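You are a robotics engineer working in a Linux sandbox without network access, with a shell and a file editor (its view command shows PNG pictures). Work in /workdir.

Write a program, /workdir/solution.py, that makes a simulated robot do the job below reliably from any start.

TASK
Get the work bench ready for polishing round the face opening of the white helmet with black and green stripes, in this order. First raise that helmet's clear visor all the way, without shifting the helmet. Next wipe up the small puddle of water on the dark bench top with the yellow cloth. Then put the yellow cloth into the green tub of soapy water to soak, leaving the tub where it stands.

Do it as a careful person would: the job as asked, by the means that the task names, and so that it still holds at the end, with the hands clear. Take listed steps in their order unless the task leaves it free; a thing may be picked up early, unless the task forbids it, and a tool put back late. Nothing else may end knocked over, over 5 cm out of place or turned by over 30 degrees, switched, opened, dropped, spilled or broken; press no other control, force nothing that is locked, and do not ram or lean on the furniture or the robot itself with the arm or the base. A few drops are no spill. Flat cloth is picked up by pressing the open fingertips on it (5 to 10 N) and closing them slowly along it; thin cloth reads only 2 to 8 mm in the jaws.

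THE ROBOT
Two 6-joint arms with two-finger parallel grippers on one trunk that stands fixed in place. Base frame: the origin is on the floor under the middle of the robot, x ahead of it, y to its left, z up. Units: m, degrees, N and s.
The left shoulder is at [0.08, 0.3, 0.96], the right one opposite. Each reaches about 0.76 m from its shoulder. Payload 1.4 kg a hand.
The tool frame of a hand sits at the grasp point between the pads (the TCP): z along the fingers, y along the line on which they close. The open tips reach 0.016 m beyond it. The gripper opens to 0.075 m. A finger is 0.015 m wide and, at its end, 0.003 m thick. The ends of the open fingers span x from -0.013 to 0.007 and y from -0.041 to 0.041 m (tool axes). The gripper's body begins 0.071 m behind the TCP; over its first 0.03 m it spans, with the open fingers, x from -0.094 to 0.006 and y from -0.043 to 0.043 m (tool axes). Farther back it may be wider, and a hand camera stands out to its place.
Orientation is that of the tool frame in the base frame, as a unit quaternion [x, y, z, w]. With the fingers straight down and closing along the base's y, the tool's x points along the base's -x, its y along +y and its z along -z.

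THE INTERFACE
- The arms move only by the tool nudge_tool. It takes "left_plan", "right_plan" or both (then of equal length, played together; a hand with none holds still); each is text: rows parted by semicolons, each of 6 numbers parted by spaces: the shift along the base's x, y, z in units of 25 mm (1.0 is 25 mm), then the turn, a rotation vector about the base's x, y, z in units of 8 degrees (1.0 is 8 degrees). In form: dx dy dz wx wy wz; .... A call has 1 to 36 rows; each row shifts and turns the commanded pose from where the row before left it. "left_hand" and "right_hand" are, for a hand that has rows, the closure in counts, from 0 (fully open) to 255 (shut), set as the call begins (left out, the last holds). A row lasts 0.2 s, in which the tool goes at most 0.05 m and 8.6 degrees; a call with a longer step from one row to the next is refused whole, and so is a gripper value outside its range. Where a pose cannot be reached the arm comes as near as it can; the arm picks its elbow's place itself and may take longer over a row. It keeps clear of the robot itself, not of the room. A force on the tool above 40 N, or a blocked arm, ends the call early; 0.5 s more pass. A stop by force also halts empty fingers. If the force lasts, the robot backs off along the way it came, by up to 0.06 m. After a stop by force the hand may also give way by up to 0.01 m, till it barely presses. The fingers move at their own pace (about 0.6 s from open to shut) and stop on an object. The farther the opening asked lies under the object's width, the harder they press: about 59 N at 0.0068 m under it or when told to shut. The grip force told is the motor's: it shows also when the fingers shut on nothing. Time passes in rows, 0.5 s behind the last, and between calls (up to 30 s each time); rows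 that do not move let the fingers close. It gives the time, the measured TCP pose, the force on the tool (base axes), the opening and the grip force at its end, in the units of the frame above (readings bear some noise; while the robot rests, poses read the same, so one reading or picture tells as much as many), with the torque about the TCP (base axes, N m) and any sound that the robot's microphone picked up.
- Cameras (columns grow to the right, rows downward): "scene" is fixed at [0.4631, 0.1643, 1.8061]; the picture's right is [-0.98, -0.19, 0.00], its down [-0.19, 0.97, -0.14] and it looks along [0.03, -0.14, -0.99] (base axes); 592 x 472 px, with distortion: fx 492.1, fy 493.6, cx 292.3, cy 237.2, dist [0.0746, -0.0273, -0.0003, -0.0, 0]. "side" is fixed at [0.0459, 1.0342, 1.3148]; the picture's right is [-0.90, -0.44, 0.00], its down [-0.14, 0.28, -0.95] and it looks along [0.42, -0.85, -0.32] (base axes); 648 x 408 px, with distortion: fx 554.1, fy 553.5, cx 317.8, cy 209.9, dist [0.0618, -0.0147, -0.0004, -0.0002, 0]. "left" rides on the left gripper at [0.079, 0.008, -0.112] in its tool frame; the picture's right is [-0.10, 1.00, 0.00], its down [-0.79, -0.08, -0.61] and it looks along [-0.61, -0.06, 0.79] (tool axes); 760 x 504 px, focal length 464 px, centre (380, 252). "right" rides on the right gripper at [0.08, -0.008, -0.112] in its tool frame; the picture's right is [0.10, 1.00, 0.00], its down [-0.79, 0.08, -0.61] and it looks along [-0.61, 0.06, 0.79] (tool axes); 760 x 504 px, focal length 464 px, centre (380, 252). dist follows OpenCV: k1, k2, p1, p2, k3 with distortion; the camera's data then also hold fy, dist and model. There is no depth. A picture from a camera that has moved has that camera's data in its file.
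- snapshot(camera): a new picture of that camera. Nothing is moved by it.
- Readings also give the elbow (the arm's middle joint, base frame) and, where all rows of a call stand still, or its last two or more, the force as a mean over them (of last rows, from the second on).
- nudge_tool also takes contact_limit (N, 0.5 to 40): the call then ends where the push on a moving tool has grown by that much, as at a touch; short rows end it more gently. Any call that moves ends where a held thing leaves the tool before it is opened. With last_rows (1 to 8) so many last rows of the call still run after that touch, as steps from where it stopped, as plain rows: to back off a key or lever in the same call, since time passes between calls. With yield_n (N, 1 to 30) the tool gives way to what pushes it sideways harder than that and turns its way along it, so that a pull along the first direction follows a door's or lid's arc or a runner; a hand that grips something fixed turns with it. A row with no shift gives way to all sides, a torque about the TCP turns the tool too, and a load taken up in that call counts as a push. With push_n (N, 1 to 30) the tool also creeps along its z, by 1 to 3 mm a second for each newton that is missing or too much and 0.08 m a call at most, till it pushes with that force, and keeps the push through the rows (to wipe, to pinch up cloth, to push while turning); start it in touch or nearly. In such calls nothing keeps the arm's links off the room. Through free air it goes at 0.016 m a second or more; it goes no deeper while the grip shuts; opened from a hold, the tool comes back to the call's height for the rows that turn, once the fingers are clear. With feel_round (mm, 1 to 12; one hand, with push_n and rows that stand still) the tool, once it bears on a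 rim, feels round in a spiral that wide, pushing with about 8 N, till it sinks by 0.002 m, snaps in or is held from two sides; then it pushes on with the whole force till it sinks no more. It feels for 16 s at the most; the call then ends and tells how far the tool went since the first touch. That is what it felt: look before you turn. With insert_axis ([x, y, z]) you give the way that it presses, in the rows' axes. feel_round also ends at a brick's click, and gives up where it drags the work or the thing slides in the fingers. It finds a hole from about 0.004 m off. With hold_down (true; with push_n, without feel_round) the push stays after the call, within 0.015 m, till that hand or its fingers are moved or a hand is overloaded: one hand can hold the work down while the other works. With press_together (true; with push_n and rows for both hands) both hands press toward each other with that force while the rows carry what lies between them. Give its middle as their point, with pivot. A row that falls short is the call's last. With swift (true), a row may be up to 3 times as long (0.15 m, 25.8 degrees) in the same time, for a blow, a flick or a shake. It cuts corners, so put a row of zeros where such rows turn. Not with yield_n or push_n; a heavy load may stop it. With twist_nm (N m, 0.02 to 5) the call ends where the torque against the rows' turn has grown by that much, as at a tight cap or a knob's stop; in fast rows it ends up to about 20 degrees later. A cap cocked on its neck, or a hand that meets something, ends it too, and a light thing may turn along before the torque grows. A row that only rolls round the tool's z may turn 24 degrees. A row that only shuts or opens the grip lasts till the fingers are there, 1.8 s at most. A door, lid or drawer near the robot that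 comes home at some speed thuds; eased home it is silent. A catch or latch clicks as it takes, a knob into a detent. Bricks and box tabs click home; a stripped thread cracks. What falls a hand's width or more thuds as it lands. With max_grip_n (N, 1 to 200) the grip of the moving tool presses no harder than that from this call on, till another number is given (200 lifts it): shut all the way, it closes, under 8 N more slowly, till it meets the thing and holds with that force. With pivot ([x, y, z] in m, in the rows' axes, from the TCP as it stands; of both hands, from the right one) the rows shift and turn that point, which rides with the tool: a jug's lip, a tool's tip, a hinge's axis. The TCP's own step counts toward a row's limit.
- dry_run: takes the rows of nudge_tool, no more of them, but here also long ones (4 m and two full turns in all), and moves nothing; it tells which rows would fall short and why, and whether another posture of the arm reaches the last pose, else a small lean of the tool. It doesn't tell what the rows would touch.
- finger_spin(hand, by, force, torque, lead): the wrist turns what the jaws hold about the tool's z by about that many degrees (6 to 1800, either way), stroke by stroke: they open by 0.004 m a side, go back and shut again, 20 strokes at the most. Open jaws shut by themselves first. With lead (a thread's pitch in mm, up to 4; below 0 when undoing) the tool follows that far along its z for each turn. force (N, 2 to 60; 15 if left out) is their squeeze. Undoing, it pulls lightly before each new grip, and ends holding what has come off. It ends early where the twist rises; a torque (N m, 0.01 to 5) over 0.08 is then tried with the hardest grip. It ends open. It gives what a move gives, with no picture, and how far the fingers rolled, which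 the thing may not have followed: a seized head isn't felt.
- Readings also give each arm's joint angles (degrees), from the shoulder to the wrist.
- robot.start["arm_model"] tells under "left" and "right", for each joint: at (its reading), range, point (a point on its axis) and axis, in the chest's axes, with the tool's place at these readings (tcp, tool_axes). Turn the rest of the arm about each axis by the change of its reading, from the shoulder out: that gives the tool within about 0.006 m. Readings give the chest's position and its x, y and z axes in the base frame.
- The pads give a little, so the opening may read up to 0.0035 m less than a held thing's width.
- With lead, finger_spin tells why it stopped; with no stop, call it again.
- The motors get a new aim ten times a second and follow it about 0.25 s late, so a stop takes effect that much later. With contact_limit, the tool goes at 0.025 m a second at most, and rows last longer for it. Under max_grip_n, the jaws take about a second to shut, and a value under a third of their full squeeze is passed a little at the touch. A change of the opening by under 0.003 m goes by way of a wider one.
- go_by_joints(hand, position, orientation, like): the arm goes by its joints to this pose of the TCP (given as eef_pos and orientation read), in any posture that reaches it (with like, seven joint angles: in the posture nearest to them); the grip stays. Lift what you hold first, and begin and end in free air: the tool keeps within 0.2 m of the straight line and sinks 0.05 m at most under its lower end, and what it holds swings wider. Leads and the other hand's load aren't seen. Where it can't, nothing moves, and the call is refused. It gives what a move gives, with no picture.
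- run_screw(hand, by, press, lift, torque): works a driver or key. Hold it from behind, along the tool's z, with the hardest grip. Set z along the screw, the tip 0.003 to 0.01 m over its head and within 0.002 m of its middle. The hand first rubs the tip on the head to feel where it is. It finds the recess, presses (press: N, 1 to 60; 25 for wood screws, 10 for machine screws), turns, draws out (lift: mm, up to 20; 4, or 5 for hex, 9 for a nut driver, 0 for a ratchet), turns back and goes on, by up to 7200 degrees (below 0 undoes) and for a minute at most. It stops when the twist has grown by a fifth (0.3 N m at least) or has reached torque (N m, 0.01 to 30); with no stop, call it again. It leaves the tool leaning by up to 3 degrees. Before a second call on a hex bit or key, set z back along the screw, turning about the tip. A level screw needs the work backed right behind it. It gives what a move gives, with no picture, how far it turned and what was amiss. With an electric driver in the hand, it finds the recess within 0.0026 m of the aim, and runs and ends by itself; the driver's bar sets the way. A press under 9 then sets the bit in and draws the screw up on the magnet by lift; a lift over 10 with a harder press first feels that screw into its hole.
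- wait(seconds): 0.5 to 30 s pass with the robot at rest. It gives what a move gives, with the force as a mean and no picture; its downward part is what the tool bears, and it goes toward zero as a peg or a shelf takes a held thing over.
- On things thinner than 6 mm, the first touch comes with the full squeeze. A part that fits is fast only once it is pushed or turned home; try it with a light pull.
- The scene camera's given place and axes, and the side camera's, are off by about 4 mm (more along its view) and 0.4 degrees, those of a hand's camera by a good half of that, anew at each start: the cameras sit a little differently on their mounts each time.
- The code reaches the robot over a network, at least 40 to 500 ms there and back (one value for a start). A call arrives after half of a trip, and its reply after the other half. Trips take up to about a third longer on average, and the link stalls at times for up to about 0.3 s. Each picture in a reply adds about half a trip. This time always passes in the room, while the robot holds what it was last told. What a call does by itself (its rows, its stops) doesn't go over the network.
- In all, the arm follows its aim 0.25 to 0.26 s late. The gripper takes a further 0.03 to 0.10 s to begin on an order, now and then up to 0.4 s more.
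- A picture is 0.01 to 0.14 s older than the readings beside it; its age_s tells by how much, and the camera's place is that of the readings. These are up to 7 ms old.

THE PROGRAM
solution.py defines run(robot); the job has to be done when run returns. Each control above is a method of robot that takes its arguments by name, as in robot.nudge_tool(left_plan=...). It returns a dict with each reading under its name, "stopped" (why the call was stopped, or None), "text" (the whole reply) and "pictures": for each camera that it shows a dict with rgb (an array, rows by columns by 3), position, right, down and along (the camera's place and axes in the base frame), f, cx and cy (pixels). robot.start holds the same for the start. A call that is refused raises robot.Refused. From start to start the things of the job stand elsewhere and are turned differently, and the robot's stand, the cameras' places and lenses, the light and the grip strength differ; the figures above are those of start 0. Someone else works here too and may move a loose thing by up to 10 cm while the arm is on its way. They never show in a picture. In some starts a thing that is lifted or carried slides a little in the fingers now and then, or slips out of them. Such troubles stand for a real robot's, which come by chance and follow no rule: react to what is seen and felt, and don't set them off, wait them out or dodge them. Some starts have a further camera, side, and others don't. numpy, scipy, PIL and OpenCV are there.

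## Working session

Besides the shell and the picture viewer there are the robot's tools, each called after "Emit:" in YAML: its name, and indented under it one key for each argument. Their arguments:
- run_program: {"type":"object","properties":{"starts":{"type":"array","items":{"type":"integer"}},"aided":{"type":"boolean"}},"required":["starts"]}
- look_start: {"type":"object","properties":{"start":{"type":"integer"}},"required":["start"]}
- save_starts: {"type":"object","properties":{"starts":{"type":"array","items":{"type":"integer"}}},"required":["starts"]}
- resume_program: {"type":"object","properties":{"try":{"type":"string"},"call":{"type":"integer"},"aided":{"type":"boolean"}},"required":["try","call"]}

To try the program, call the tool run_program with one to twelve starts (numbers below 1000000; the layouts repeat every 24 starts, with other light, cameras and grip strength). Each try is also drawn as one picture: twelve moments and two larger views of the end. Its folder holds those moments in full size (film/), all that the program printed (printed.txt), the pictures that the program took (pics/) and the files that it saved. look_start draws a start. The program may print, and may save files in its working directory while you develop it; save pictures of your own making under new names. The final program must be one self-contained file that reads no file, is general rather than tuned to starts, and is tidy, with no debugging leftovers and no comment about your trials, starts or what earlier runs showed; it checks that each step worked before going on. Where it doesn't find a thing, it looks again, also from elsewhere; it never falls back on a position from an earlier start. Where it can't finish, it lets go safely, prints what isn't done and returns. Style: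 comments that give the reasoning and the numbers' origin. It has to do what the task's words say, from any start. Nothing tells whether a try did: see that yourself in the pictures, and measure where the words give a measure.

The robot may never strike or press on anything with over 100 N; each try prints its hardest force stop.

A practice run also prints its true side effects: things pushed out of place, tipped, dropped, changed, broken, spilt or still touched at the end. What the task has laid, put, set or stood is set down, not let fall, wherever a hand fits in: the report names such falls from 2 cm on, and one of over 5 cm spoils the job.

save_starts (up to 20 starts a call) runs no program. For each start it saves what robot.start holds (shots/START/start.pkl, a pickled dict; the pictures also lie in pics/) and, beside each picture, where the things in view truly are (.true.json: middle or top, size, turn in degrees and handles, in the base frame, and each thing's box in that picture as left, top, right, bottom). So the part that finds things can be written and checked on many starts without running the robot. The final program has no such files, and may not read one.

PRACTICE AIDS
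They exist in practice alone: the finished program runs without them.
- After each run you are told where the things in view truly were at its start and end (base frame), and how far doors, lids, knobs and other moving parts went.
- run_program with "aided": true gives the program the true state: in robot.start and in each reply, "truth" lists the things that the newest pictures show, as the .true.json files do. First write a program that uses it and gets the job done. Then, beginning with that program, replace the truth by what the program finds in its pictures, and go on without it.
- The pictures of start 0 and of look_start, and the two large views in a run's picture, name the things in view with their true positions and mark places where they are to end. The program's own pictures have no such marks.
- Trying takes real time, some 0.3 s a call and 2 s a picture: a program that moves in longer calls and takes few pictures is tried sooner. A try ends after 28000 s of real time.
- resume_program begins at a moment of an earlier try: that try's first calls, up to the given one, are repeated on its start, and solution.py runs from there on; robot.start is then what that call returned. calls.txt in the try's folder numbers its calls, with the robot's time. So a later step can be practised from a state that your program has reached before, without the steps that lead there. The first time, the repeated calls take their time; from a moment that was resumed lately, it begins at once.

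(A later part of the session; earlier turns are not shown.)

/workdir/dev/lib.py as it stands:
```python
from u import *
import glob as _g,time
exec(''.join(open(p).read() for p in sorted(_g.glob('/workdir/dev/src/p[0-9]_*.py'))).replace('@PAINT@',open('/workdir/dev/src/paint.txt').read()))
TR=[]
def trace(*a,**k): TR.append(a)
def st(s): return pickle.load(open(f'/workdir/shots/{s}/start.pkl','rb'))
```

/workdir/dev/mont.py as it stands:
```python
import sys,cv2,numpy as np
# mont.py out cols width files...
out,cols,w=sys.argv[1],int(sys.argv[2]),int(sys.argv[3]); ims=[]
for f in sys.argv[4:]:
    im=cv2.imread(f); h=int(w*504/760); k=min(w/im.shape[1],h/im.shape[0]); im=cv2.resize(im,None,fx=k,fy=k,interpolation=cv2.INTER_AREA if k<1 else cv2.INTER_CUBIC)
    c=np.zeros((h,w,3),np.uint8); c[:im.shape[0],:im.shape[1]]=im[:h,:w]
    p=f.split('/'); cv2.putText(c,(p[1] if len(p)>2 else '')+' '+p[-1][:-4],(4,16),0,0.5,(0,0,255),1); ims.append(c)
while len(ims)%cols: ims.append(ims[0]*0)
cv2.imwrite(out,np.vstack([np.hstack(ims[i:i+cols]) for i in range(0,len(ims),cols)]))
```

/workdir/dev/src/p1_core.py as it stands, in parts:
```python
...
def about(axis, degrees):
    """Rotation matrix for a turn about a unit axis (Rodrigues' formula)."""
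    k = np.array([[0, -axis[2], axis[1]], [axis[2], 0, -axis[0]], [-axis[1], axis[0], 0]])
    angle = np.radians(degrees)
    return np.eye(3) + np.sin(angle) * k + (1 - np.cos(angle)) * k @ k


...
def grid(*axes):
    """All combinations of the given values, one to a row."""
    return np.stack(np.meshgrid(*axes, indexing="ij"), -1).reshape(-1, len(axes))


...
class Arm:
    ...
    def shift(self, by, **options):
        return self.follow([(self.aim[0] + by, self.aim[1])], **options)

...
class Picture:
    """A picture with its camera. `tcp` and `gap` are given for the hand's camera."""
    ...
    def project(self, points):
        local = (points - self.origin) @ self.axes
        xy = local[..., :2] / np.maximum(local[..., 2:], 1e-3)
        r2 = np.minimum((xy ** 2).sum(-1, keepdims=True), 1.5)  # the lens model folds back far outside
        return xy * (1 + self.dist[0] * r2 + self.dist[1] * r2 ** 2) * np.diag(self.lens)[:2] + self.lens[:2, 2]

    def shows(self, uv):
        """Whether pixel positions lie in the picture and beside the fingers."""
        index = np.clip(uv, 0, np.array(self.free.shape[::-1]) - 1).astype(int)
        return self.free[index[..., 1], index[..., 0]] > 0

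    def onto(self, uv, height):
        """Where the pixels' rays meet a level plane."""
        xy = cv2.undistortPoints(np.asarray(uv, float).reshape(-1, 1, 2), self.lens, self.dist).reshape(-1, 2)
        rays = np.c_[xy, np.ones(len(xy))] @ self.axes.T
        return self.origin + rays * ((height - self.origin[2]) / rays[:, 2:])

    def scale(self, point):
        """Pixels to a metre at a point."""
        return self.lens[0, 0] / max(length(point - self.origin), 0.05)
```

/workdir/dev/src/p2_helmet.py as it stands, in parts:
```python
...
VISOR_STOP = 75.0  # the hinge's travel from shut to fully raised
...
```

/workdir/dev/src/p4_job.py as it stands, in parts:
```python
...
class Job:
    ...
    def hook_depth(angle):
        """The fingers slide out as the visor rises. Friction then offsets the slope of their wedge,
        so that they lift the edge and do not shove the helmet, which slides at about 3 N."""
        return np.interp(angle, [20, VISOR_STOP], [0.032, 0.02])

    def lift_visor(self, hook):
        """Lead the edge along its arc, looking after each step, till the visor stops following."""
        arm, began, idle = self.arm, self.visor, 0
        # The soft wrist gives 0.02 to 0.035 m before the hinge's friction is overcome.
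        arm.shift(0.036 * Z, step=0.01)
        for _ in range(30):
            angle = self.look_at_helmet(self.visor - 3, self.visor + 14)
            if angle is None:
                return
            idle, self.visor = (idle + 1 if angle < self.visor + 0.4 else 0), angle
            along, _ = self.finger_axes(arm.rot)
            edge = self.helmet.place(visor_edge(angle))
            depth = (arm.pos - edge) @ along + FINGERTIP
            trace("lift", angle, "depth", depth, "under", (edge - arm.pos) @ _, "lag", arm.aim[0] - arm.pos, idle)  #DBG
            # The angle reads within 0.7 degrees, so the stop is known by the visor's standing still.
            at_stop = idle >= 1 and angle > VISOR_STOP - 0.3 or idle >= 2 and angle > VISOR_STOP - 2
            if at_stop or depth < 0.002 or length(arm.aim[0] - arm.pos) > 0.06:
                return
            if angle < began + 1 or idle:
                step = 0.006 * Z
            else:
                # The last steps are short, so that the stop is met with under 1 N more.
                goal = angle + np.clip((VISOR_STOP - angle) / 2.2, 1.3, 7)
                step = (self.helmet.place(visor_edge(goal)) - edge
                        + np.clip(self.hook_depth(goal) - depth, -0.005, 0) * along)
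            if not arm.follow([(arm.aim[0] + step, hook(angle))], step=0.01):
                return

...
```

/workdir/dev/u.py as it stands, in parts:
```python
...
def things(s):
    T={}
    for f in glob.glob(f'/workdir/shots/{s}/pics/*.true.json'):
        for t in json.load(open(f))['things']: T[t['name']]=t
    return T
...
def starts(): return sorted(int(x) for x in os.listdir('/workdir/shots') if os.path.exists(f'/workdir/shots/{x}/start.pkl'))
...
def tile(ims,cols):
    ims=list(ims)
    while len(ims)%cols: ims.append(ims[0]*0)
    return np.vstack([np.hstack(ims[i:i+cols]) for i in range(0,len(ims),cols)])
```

```bash
cd /workdir; cat > dev/lv.sh <<'E'
grep "^lift\|^visor\|^picture left" $1/log.txt | sed 's/picture left//; s/lift/\tlift/; s/visor after/\tafter/' | tr -d '\n' | sed 's/ \[(/\n[(/g' | cut -c1-140; echo
E
sh dev/lv.sh runs/010_start12; sh dev/lv.sh runs/010_start18
```

```text
[(19.8, [0.902, 0.06, 0.876])]
[(19.8, [0.902, 0.06, 0.876])]
[(20.0, [0.902, 0.06, 0.876])]	lift 20.1 depth 0.0383 under 0.0142 lag [0.0036 0.0006 0.0193] 1
[(20.0, [0.902, 0.06, 0.876])]	lift 20.2 depth 0.037 under 0.0137 lag [0.005  0.0001 0.0244] 2
[(20.2, [0.902, 0.06, 0.876])]	lift 20.5 depth 0.0361 under 0.0134 lag [ 0.0062 -0.0002  0.029 ] 3
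[(21.0, [0.902, 0.06, 0.876])]	lift 21.4 depth 0.0356 under 0.0135 lag [ 0.0071 -0.0006  0.0315] 0
[(28.2, [0.902, 0.06, 0.876])]	lift 28.1 depth 0.0299 under 0.0132 lag [ 0.0061 -0.0011  0.0309] 0
[(33.4, [0.902, 0.06, 0.876])]	lift 33.2 depth 0.0289 under 0.0135 lag [0.0069 0.     0.0387] 0
[(40.3, [0.902, 0.06, 0.876])]	lift 39.9 depth 0.0261 under 0.0129 lag [0.0072 0.0003 0.0374] 0
[(47.6, [0.902, 0.06, 0.876])]	lift 47.4 depth 0.0274 under 0.015 lag [0.0062 0.0002 0.039 ] 0
[(53.8, [0.902, 0.06, 0.876])]	lift 53.7 depth 0.025 under 0.0163 lag [0.006  0.0005 0.0428] 0
[(66.0, [0.902, 0.06, 0.876])]	lift 66.3 depth 0.0137 under 0.0141 lag [0.003  0.0025 0.0223] 0
[(72.3, [0.902, 0.06, 0.876])]	lift 72.7 depth 0.0062 under 0.0127 lag [0.0039 0.003  0.013 ] 0
[(73.7, [0.902, 0.06, 0.876])]	lift 74.2 depth 0.0053 under 0.0126 lag [0.0037 0.0031 0.0124] 0
[(75.0, [0.902, 0.06, 0.876])]	lift 75.6 depth 0.005 under 0.0131 lag [0.0039 0.0028 0.0125] 0
[(75.0, [0.904, 0.059, 0.876])]	lift 75.6 depth 0.0051 under 0.013 lag [0.0044 0.0039 0.0143] 1
[(75.0, [0.903, 0.059, 0.876])]	after 76.0


[(19.8, [0.595, 0.751, 0.876])]
[(19.8, [0.595, 0.751, 0.876])]
[(19.9, [0.595, 0.751, 0.876])]	lift 20.2 depth 0.0341 under 0.0094 lag [0.0035 0.0021 0.0148] 1
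[(20.4, [0.595, 0.751, 0.876])]	lift 20.6 depth 0.0317 under 0.0087 lag [0.0047 0.0028 0.0179] 0
[(21.7, [0.595, 0.751, 0.876])]	lift 21.7 depth 0.0302 under 0.0094 lag [0.0049 0.0038 0.0194] 0
[(27.7, [0.595, 0.751, 0.876])]	lift 27.6 depth 0.0281 under 0.0096 lag [0.0049 0.0047 0.0226] 0
[(35.2, [0.595, 0.751, 0.876])]	lift 35.1 depth 0.0281 under 0.0102 lag [0.0053 0.0049 0.0214] 0
[(40.8, [0.595, 0.751, 0.876])]	lift 40.4 depth 0.0252 under 0.0097 lag [0.0071 0.0058 0.0254] 0
[(48.7, [0.595, 0.751, 0.876])]	lift 48.3 depth 0.0246 under 0.0099 lag [0.0059 0.0061 0.0229] 0
[(55.7, [0.596, 0.752, 0.876])]	lift 55.5 depth 0.0236 under 0.0113 lag [0.0046 0.005  0.0232] 0
[(63.5, [0.596, 0.752, 0.876])]	lift 63.7 depth 0.0225 under 0.0127 lag [0.0041 0.004  0.0215] 0
[(69.2, [0.596, 0.752, 0.876])]	lift 69.4 depth 0.0206 under 0.0129 lag [0.0038 0.0042 0.0197] 0
[(72.7, [0.596, 0.752, 0.876])]	lift 73.0 depth 0.0187 under 0.0118 lag [0.0037 0.0042 0.0154] 0
[(74.4, [0.596, 0.752, 0.876])]	lift 74.8 depth 0.0171 under 0.0122 lag [0.0041 0.0037 0.0143] 0
[(75.0, [0.596, 0.752, 0.876])]	lift 75.5 depth 0.0168 under 0.0123 lag [0.0047 0.0048 0.0158] 0
[(75.0, [0.598, 0.754, 0.877])]	lift 75.5 depth 0.0173 under 0.012 lag [0.005  0.0046 0.0178] 1
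[(75.0, [0.598, 0.753, 0.876])]	after 75.7
```

```bash
cd /workdir/dev; python - <<'E'
f='src/p4_job.py'; s=open(f).read()
s=s.replace("[0.032, 0.02]","[0.036, 0.024]").replace("arm.shift(0.036 * Z, step=0.01)","arm.shift(0.026 * Z, step=0.01)")
s=s.replace('''            # The angle reads within 0.7 degrees, so the stop is known by the visor's standing still.
            at_stop = idle >= 1 and angle > VISOR_STOP - 0.3 or idle >= 2 and angle > VISOR_STOP - 2
''','''            # Any push beyond the stop tips the helmet. Should the angle read a little short, the
            # stop is known by the visor's standing still.
            at_stop = angle > VISOR_STOP + 0.15 - idle and idle < 3 or angle > VISOR_STOP - 2 and idle >= 3
''')
s=s.replace("at_stop = angle > VISOR_STOP + 0.15 - idle and idle < 3 or angle > VISOR_STOP - 2 and idle >= 3","at_stop = angle > VISOR_STOP + 0.15 - min(idle, 2)")
s=s.replace("/ 2.2, 1.3, 7)","/ 2.2, 1.0, 7)")
s=s.replace("if angle < began + 1 or idle:\n                step = 0.006 * Z","if angle < began + 1 or idle:\n                step = (0.007 if angle < VISOR_STOP - 4 else 0.004) * Z")
open(f,'w').write(s)
E
cd ../runs/007_start0/pics; python ../../../dev/mont.py ../../../dev/z.png 4 470 005_left.png 009_left.png 013_left.png 017_left.png 021_left.png 025_left.png 029_left.png 035_left.png 038_left.png 046_left.png 051_left.png 056_left.png 060_left.png 064_left.png 068_left.png 070_scene.png; cut -c1-170 ../printed.txt | head -50
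```

```text
 l t 3.5 at [0.5117 0.2913 0.8854] err [-1.3 -1.7  2.4] [ 0.1 -0.4 -0.4] F [-9.9, -1.8, -1.6] gap 0.075 0.0  
 l t 5.1 at [0.5155 0.2925 0.7873] err [ 2.5 -0.5  6.3] [ 0.1 -0.8 -0.4] F [0.1, -0.6, 2.2] gap 0.075 0.0  
press l t 8.2 at [0.5154 0.2922 0.7689] err [  2.4  -0.8 -12.1] [ 0.1 -0.7 -0.4] F [-0.7, 0.0, 7.7] gap 0.075 0.1  
    ([0.513, 0.293, 0.752], 0.764, [0.754, 0.755, 0.753, 0.757])
close l t 14.4 at [0.519  0.2905 0.7677] err [ 6.  -2.5 -1.2] [-1.  -1.7 -0.3] F [-2.7, -0.2, 9.4] gap 0.0031 35.9  
    ([0.527, 0.29, 0.755], 0.774, [0.753, 0.756, 0.753, 0.767])
 l t 16.9 at [0.5107 0.2911 0.8182] err [ -2.3  -1.9 -34.8] [-0.8  0.7 -0.1] F [-3.1, -0.6, -2.1] gap 0.0031 36.4  
joints l t 18.0 at [0.5106 0.291  0.8451] err [-2.4 -2.  -7.9] [-0.7  0.9 -0.1] F [1.7, -0.7, -2.5] gap 0.0031 36.1  
    ([0.512, 0.292, 0.809], 0.85, [0.774, 0.786, 0.778, 0.792])
 l t 23.5 at [0.4316 0.148  0.8538] err [-0.4  2.  -6.2] [0.1 0.8 0.7] F [-0.6, 0.5, -1.1] gap 0.0031 35.6  
    ([0.436, 0.145, 0.819], 0.859, [0.786, 0.802, 0.777, 0.792])
 l t 26.6 at [0.4351 0.1459 0.7853] err [ 3.1 -0.1  5.3] [-0.5 -0.7  0.5] F [0.3, 0.5, 2.7] gap 0.0031 36.2  
    ([0.441, 0.142, 0.766], 0.793, [0.754, 0.761, 0.751, 0.756])
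press l t 30.2 at [0.4363 0.145  0.7687] err [  4.3  -1.  -11.3] [-0.5 -0.8  0.5] F [0.0, 0.2, 4.8] gap 0.0031 35.8  
    ([0.442, 0.141, 0.758], 0.78, [0.753, 0.755, 0.751, 0.751])
 l t 33.1 at [0.4287 0.245  0.8409] err [ -3.3  -1.  -19.1] [0.1 1.1 0.4] F [-0.2, -0.6, -2.5] gap 0.0031 36.0  
joints l t 34.2 at [0.4285 0.2455 0.8533] err [-3.5 -0.5 -6.7] [0.1 1.1 0.4] F [0.4, -0.5, -2.2] gap 0.0031 36.2  
    ([0.432, 0.241, 0.818], 0.859, [0.821, 0.82, 0.778, 0.79])
 l t 38.4 at [0.4727 0.1483 0.7841] err [0.7 2.3 4.1] [-0.3 -0.2  0.2] F [-6.7, 3.5, 1.7] gap 0.0031 36.3  
press l t 41.0 at [0.4752 0.147  0.7688] err [  3.2   1.  -11.2] [-0.5 -0.6  0.2] F [-0.2, 1.8, 4.9] gap 0.0031 35.6  
    ([0.476, 0.157, 0.757], 0.776, [0.755, 0.753, 0.761, 0.767])
wipe l t 44.7 at [0.4253 0.1405 0.7673] err [33.3 -5.5 -1.5] [-1.9 -6.7  0.2] F [6.8, 0.2, 9.1] gap 0.0031 36.2  
    ([0.432, 0.151, 0.757], 0.778, [0.758, 0.753, 0.763, 0.765])
wipe l t 48.3 at [0.4661 0.1445 0.7684] err [-5.9 -1.5 -0.4] [-0.2  0.8  0.2] F [-8.7, 2.8, 6.9] gap 0.0031 35.5  
    ([0.467, 0.153, 0.756], 0.775, [0.76, 0.752, 0.762, 0.765])
 l t 51.2 at [0.4679 0.1945 0.8523] err [ -4.1  -1.5 -26.1] [-0.1  1.3  0.3] F [-3.4, -0.1, -2.5] gap 0.0031 35.8  
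joints l t 52.3 at [0.4687 0.1944 0.8694] err [-3.3 -1.6 -9. ] [-0.1  1.4  0.3] F [0.4, -0.8, -2.3] gap 0.0031 36.6  
    ([0.471, 0.191, 0.835], 0.875, [0.829, 0.817, 0.79, 0.818])
 l t 55.7 at [0.4724 0.1472 0.9848] err [ 0.4  1.2 -4. ] [-0.1  0.7  0.1] F [6.6, -1.4, 1.7] gap 0.0031 35.7  
 l t 58.3 at [ 0.4739 -0.0916  0.9655] err [-1.1  3.4  1.5] [0.  0.3 0.7] F [1.2, -0.8, 1.6] gap 0.003 35.8  
    ([0.489, -0.109, 0.941], 0.994, [0.959, 0.941, 0.94, 0.939])
 l t 62.5 at [ 0.4764 -0.0946  0.8391] err [1.4 0.4 5.1] [-0.4 -0.3  0.4] F [-9.6, 8.4, -1.9] gap 0.003 36.0  
    ([0.489, -0.106, 0.81], 0.858, [0.82, 0.82, 0.809, 0.818])
 l t 66.0 at [ 0.4763 -0.0949  0.8392] err [1.3 0.1 5.2] [-0.4 -0.3  0.4] F [-4.2, 4.9, -0.1] gap 0.0371 0.0  
    ([0.491, -0.11, 0.778], 0.82, [0.782, 0.76, 0.773, 0.786])
 l t 68.9 at [ 0.4757 -0.0932  0.9348] err [ 0.7  1.8 -9.2] [0.8 0.8 0.3] F [5.5, -5.3, 0.6] gap 0.0371 0.0  
    ([0.491, -0.11, 0.778], 0.82, [0.782, 0.76, 0.773, 0.786])
 l t 74.1 at [0.3977 0.2966 0.9946] err [-2.3 -3.4 -5.4] [-0.   0.7  0.1] F [1.8, -0.5, -0.9] gap 0.0371 0.0  
    ([0.491, -0.11, 0.778], 0.82, [0.782, 0.76, 0.773, 0.786])
```

View /workdir/dev/z.png

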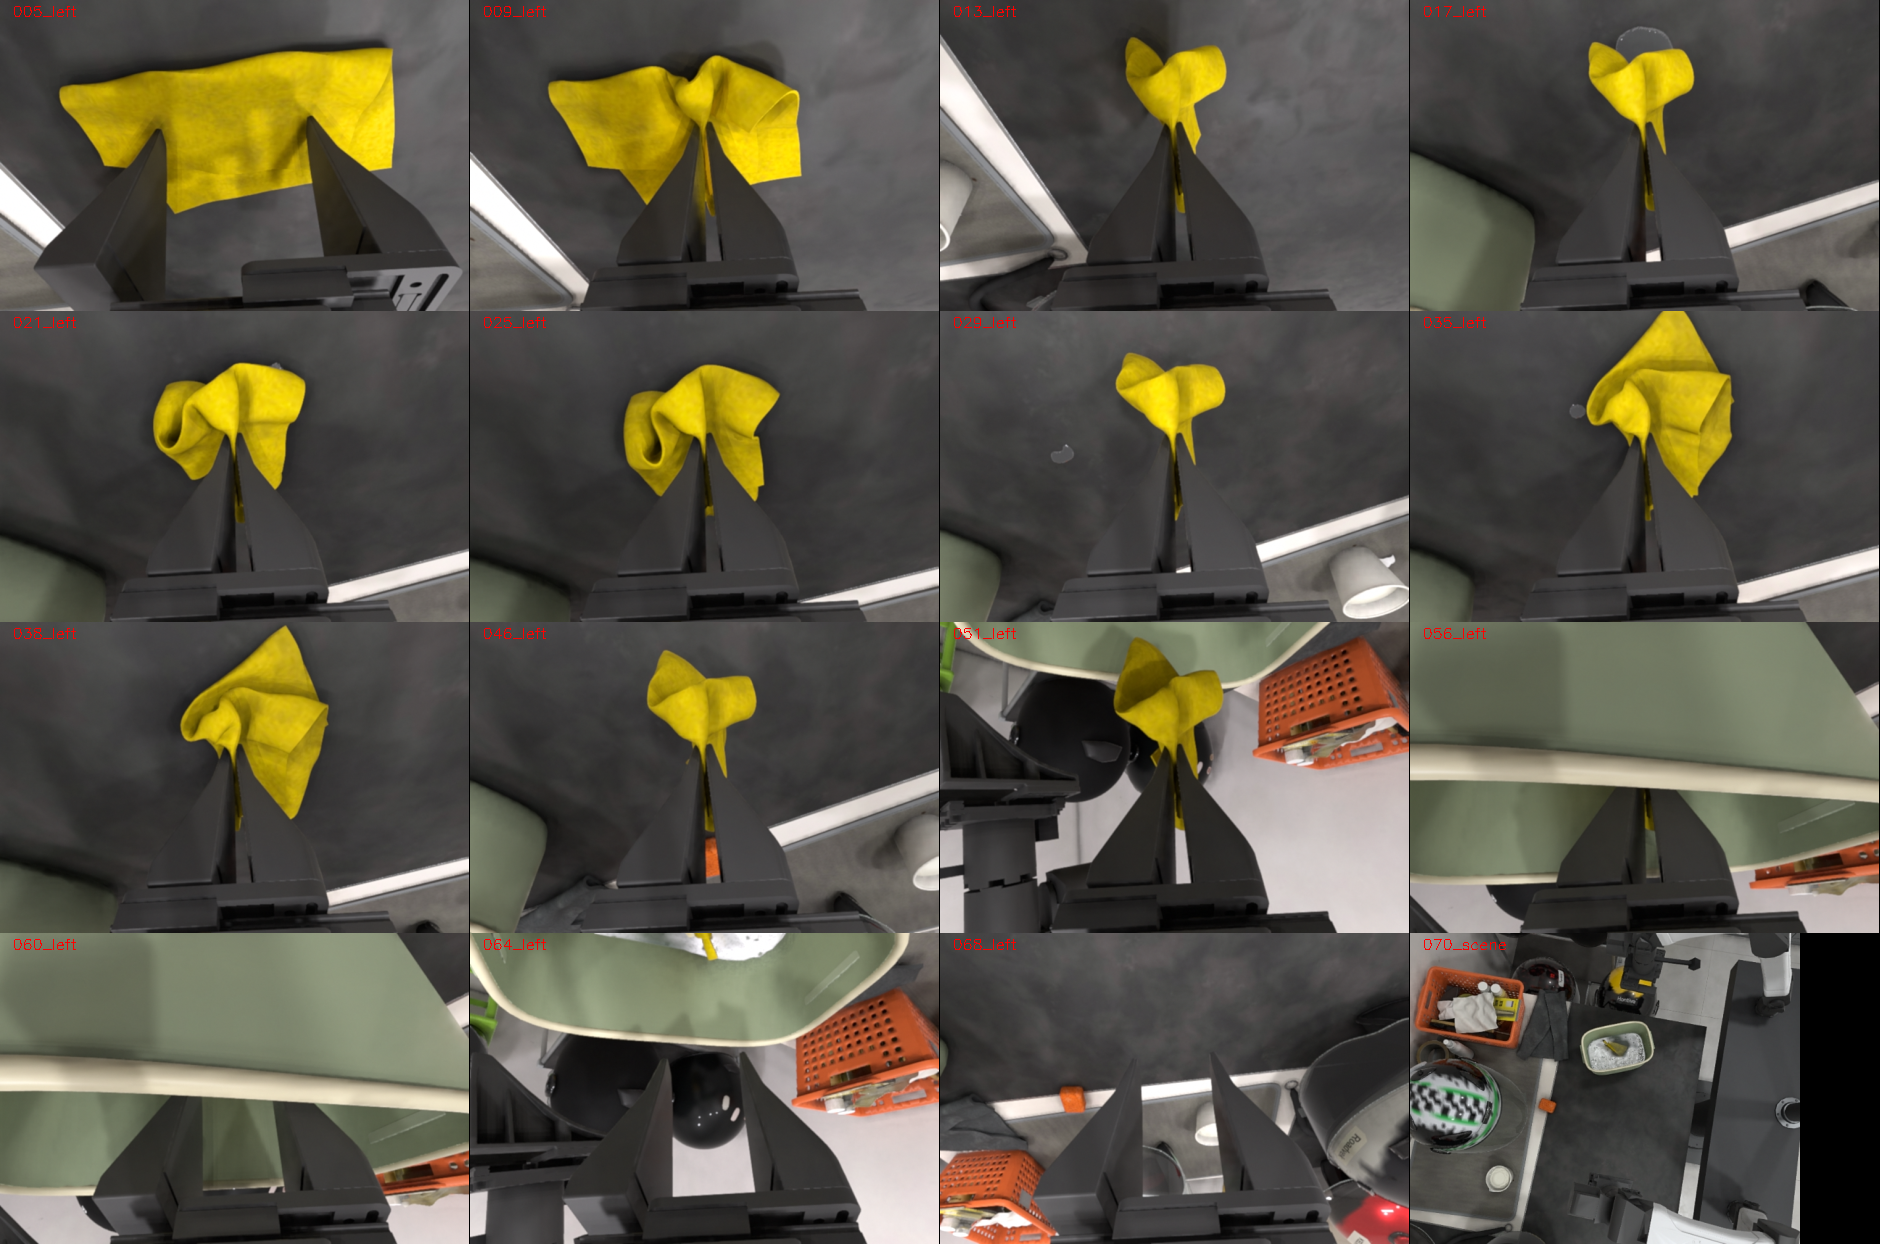

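```bash
cd /workdir/dev; python - <<'E'
f='src/p1_core.py'; s=open(f).read()
s=s.replace('''    def scale(self, point):''','''    def from_above(self, middle, half, pixel):
        """The level plane round `middle` as a square picture (rows along x, columns along y), what
        of it is in view, and the place of each pixel."""
        steps = np.arange(-half, half, pixel)
        places = (middle + grid(steps, steps, [0.0])).reshape(len(steps), len(steps), 3)
        uv = self.project(places).astype(np.float32)
        source = cv2.GaussianBlur(self.rgb, (0, 0), max(0.01, 0.4 * (pixel * self.scale(middle) - 1)))
        return cv2.remap(source, uv[..., 0], uv[..., 1], cv2.INTER_CUBIC), self.shows(uv), places

    def scale(self, point):''')
open(f,'w').write(s)
E
cat > t13.py <<'E'
from lib import *
ims=[]
for s in starts():
    S=st(s); p=Picture(S['pictures']['scene']); r,g,b=p.rgb.transpose(2,0,1)
    m=((np.minimum(r,g)>1.8*b+15)&(g>.7*r)&(g<1.1*r)).astype(np.uint8); n,lab,stt,cen=cv2.connectedComponentsWithStats(m); out=[]
    for i in range(1,n):
        if stt[i,4]<150: continue
        k=(lab==i).astype(np.uint8); ring=(cv2.dilate(k,np.ones((15,15)))-cv2.dilate(k,np.ones((7,7))))>0; c=np.median(p.rgb[k>0],0)
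        P=p.onto(cen[i],.757)[0]; out.append('%s a%.4f g/r %.2f b/r %.2f ring %s'%(P[:2].round(2),stt[i,4]/p.scale(P)**2,c[1]/c[0],c[2]/c[0],(np.percentile(p.grey[ring],[20,50,80])/c[0]).round(2)))
    if s%2==0 or s in (1,13): print(s,' | '.join(out))
    t=things(s)['green tub']; R=about(Z,t['yaw']); st_=np.arange(-.13,.13,.001); pl=(np.array([*t['centre'][:2],.876])+grid(st_[40:-40],st_,[0.])@R.T).reshape(-1,len(st_),3); uv=p.project(pl).astype(np.float32)
    ims.append(np.clip(cv2.remap(p.rgb,uv[...,0],uv[...,1],cv2.INTER_CUBIC),0,255).astype(np.uint8)[...,::-1])
o=tile(ims,5); mean=cv2.resize(np.mean(ims,0).astype(np.uint8),None,fx=4,fy=4); o=np.hstack([o,mean[:,520:]]); cv2.imwrite('z.png',o)
m=np.mean(ims,0)[...,::-1]; print(m[10:36:2,130].round()); print(m[90,14:44:2].round())
E
python t13.py
```

```text
0 [ 0.51 -0.35] a0.0035 g/r 0.80 b/r 0.15 ring [0.2  0.27 0.33] | [ 0.42 -0.37] a0.0010 g/r 0.83 b/r 0.14 ring [0.21 0.24 0.28] | [ 0.86 -0.19] a0.0043 g/r 0.92 b/r 0.25 ring [0.39 0.72 1.  ] | [0.54 0.28] a0.0067 g/r 0.89 b/r 0.06 ring [0.25 0.29 0.32]
1 [0.19 0.54] a0.0140 g/r 0.88 b/r 0.05 ring [0.29 0.31 0.34] | [0.77 0.48] a0.0046 g/r 0.92 b/r 0.25 ring [0.5  0.7  1.15] | [ 0.65 -0.01] a0.0188 g/r 0.82 b/r 0.17 ring [0.21 0.3  0.67]
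2 [0.51 0.24] a0.0131 g/r 0.89 b/r 0.04 ring [0.31 0.35 0.43] | [ 0.84 -0.19] a0.0055 g/r 0.92 b/r 0.22 ring [0.28 0.7  0.97] | [ 0.48 -0.45] a0.0140 g/r 0.82 b/r 0.15 ring [0.17 0.26 0.73]
6 [0.64 0.03] a0.0129 g/r 0.80 b/r 0.19 ring [0.23 0.31 0.78] | [0.78 0.45] a0.0042 g/r 0.92 b/r 0.26 ring [0.4  0.72 1.05] | [0.2  0.54] a0.0146 g/r 0.89 b/r 0.06 ring [0.29 0.31 0.42]
8 [ 0.82 -0.29] a0.0044 g/r 0.92 b/r 0.27 ring [0.35 0.69 1.12] | [ 0.43 -0.5 ] a0.0026 g/r 0.81 b/r 0.22 ring [0.33 0.37 0.65] | [0.46 0.19] a0.0160 g/r 0.88 b/r 0.04 ring [0.26 0.32 0.4 ]
10 [ 0.83 -0.21] a0.0037 g/r 0.93 b/r 0.26 ring [0.5  0.7  1.17] | [0.45 0.24] a0.0135 g/r 0.89 b/r 0.05 ring [0.25 0.29 0.35] | [ 0.4  -0.49] a0.0031 g/r 0.82 b/r 0.21 ring [0.32 0.64 1.22]
12 [0.51 0.19] a0.0138 g/r 0.88 b/r 0.05 ring [0.27 0.32 0.39] | [ 0.87 -0.27] a0.0050 g/r 0.92 b/r 0.25 ring [0.41 0.67 1.11] | [ 0.47 -0.5 ] a0.0161 g/r 0.81 b/r 0.15 ring [0.25 0.52 0.73]
13 [0.88 0.45] a0.0031 g/r 0.92 b/r 0.28 ring [0.48 0.68 1.08] | [0.7  0.01] a0.0128 g/r 0.81 b/r 0.17 ring [0.21 0.29 0.75] | [0.27 0.53] a0.0161 g/r 0.89 b/r 0.05 ring [0.28 0.31 0.34]
14 [0.52 0.3 ] a0.0126 g/r 0.89 b/r 0.05 ring [0.27 0.31 0.35] | [ 0.87 -0.13] a0.0050 g/r 0.92 b/r 0.19 ring [0.38 0.7  1.06]
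18 [0.23 0.57] a0.0134 g/r 0.89 b/r 0.06 ring [0.29 0.34 0.39] | [0.71 0.06] a0.0161 g/r 0.81 b/r 0.16 ring [0.19 0.35 0.83] | [0.78 0.5 ] a0.0040 g/r 0.92 b/r 0.23 ring [0.27 0.66 0.79]
20 [ 0.88 -0.28] a0.0041 g/r 0.93 b/r 0.27 ring [0.4  0.66 1.08] | [0.51 0.2 ] a0.0152 g/r 0.88 b/r 0.04 ring [0.27 0.3  0.35]
[[ 44.  44.  42.]
 [ 49.  49.  45.]
 [ 52.  53.  48.]
 [ 58.  58.  51.]
 [ 70.  71.  62.]
 [ 92.  92.  81.]
 [114. 115. 101.]
 [132. 133. 117.]
 [140. 142. 125.]
 [144. 147. 129.]
 [147. 152. 135.]
 [140. 146. 130.]
 [134. 141. 127.]]
[[ 42.  42.  41.]
 [ 40.  41.  39.]
 [ 46.  48.  44.]
 [ 59.  62.  55.]
 [ 82.  86.  75.]
 [107. 110.  97.]
 [126. 130. 113.]
 [138. 141. 122.]
 [152. 155. 135.]
 [158. 161. 140.]
 [149. 154. 133.]
 [131. 138. 118.]
 [115. 123. 105.]
 [112. 121. 105.]
 [115. 124. 110.]]
```

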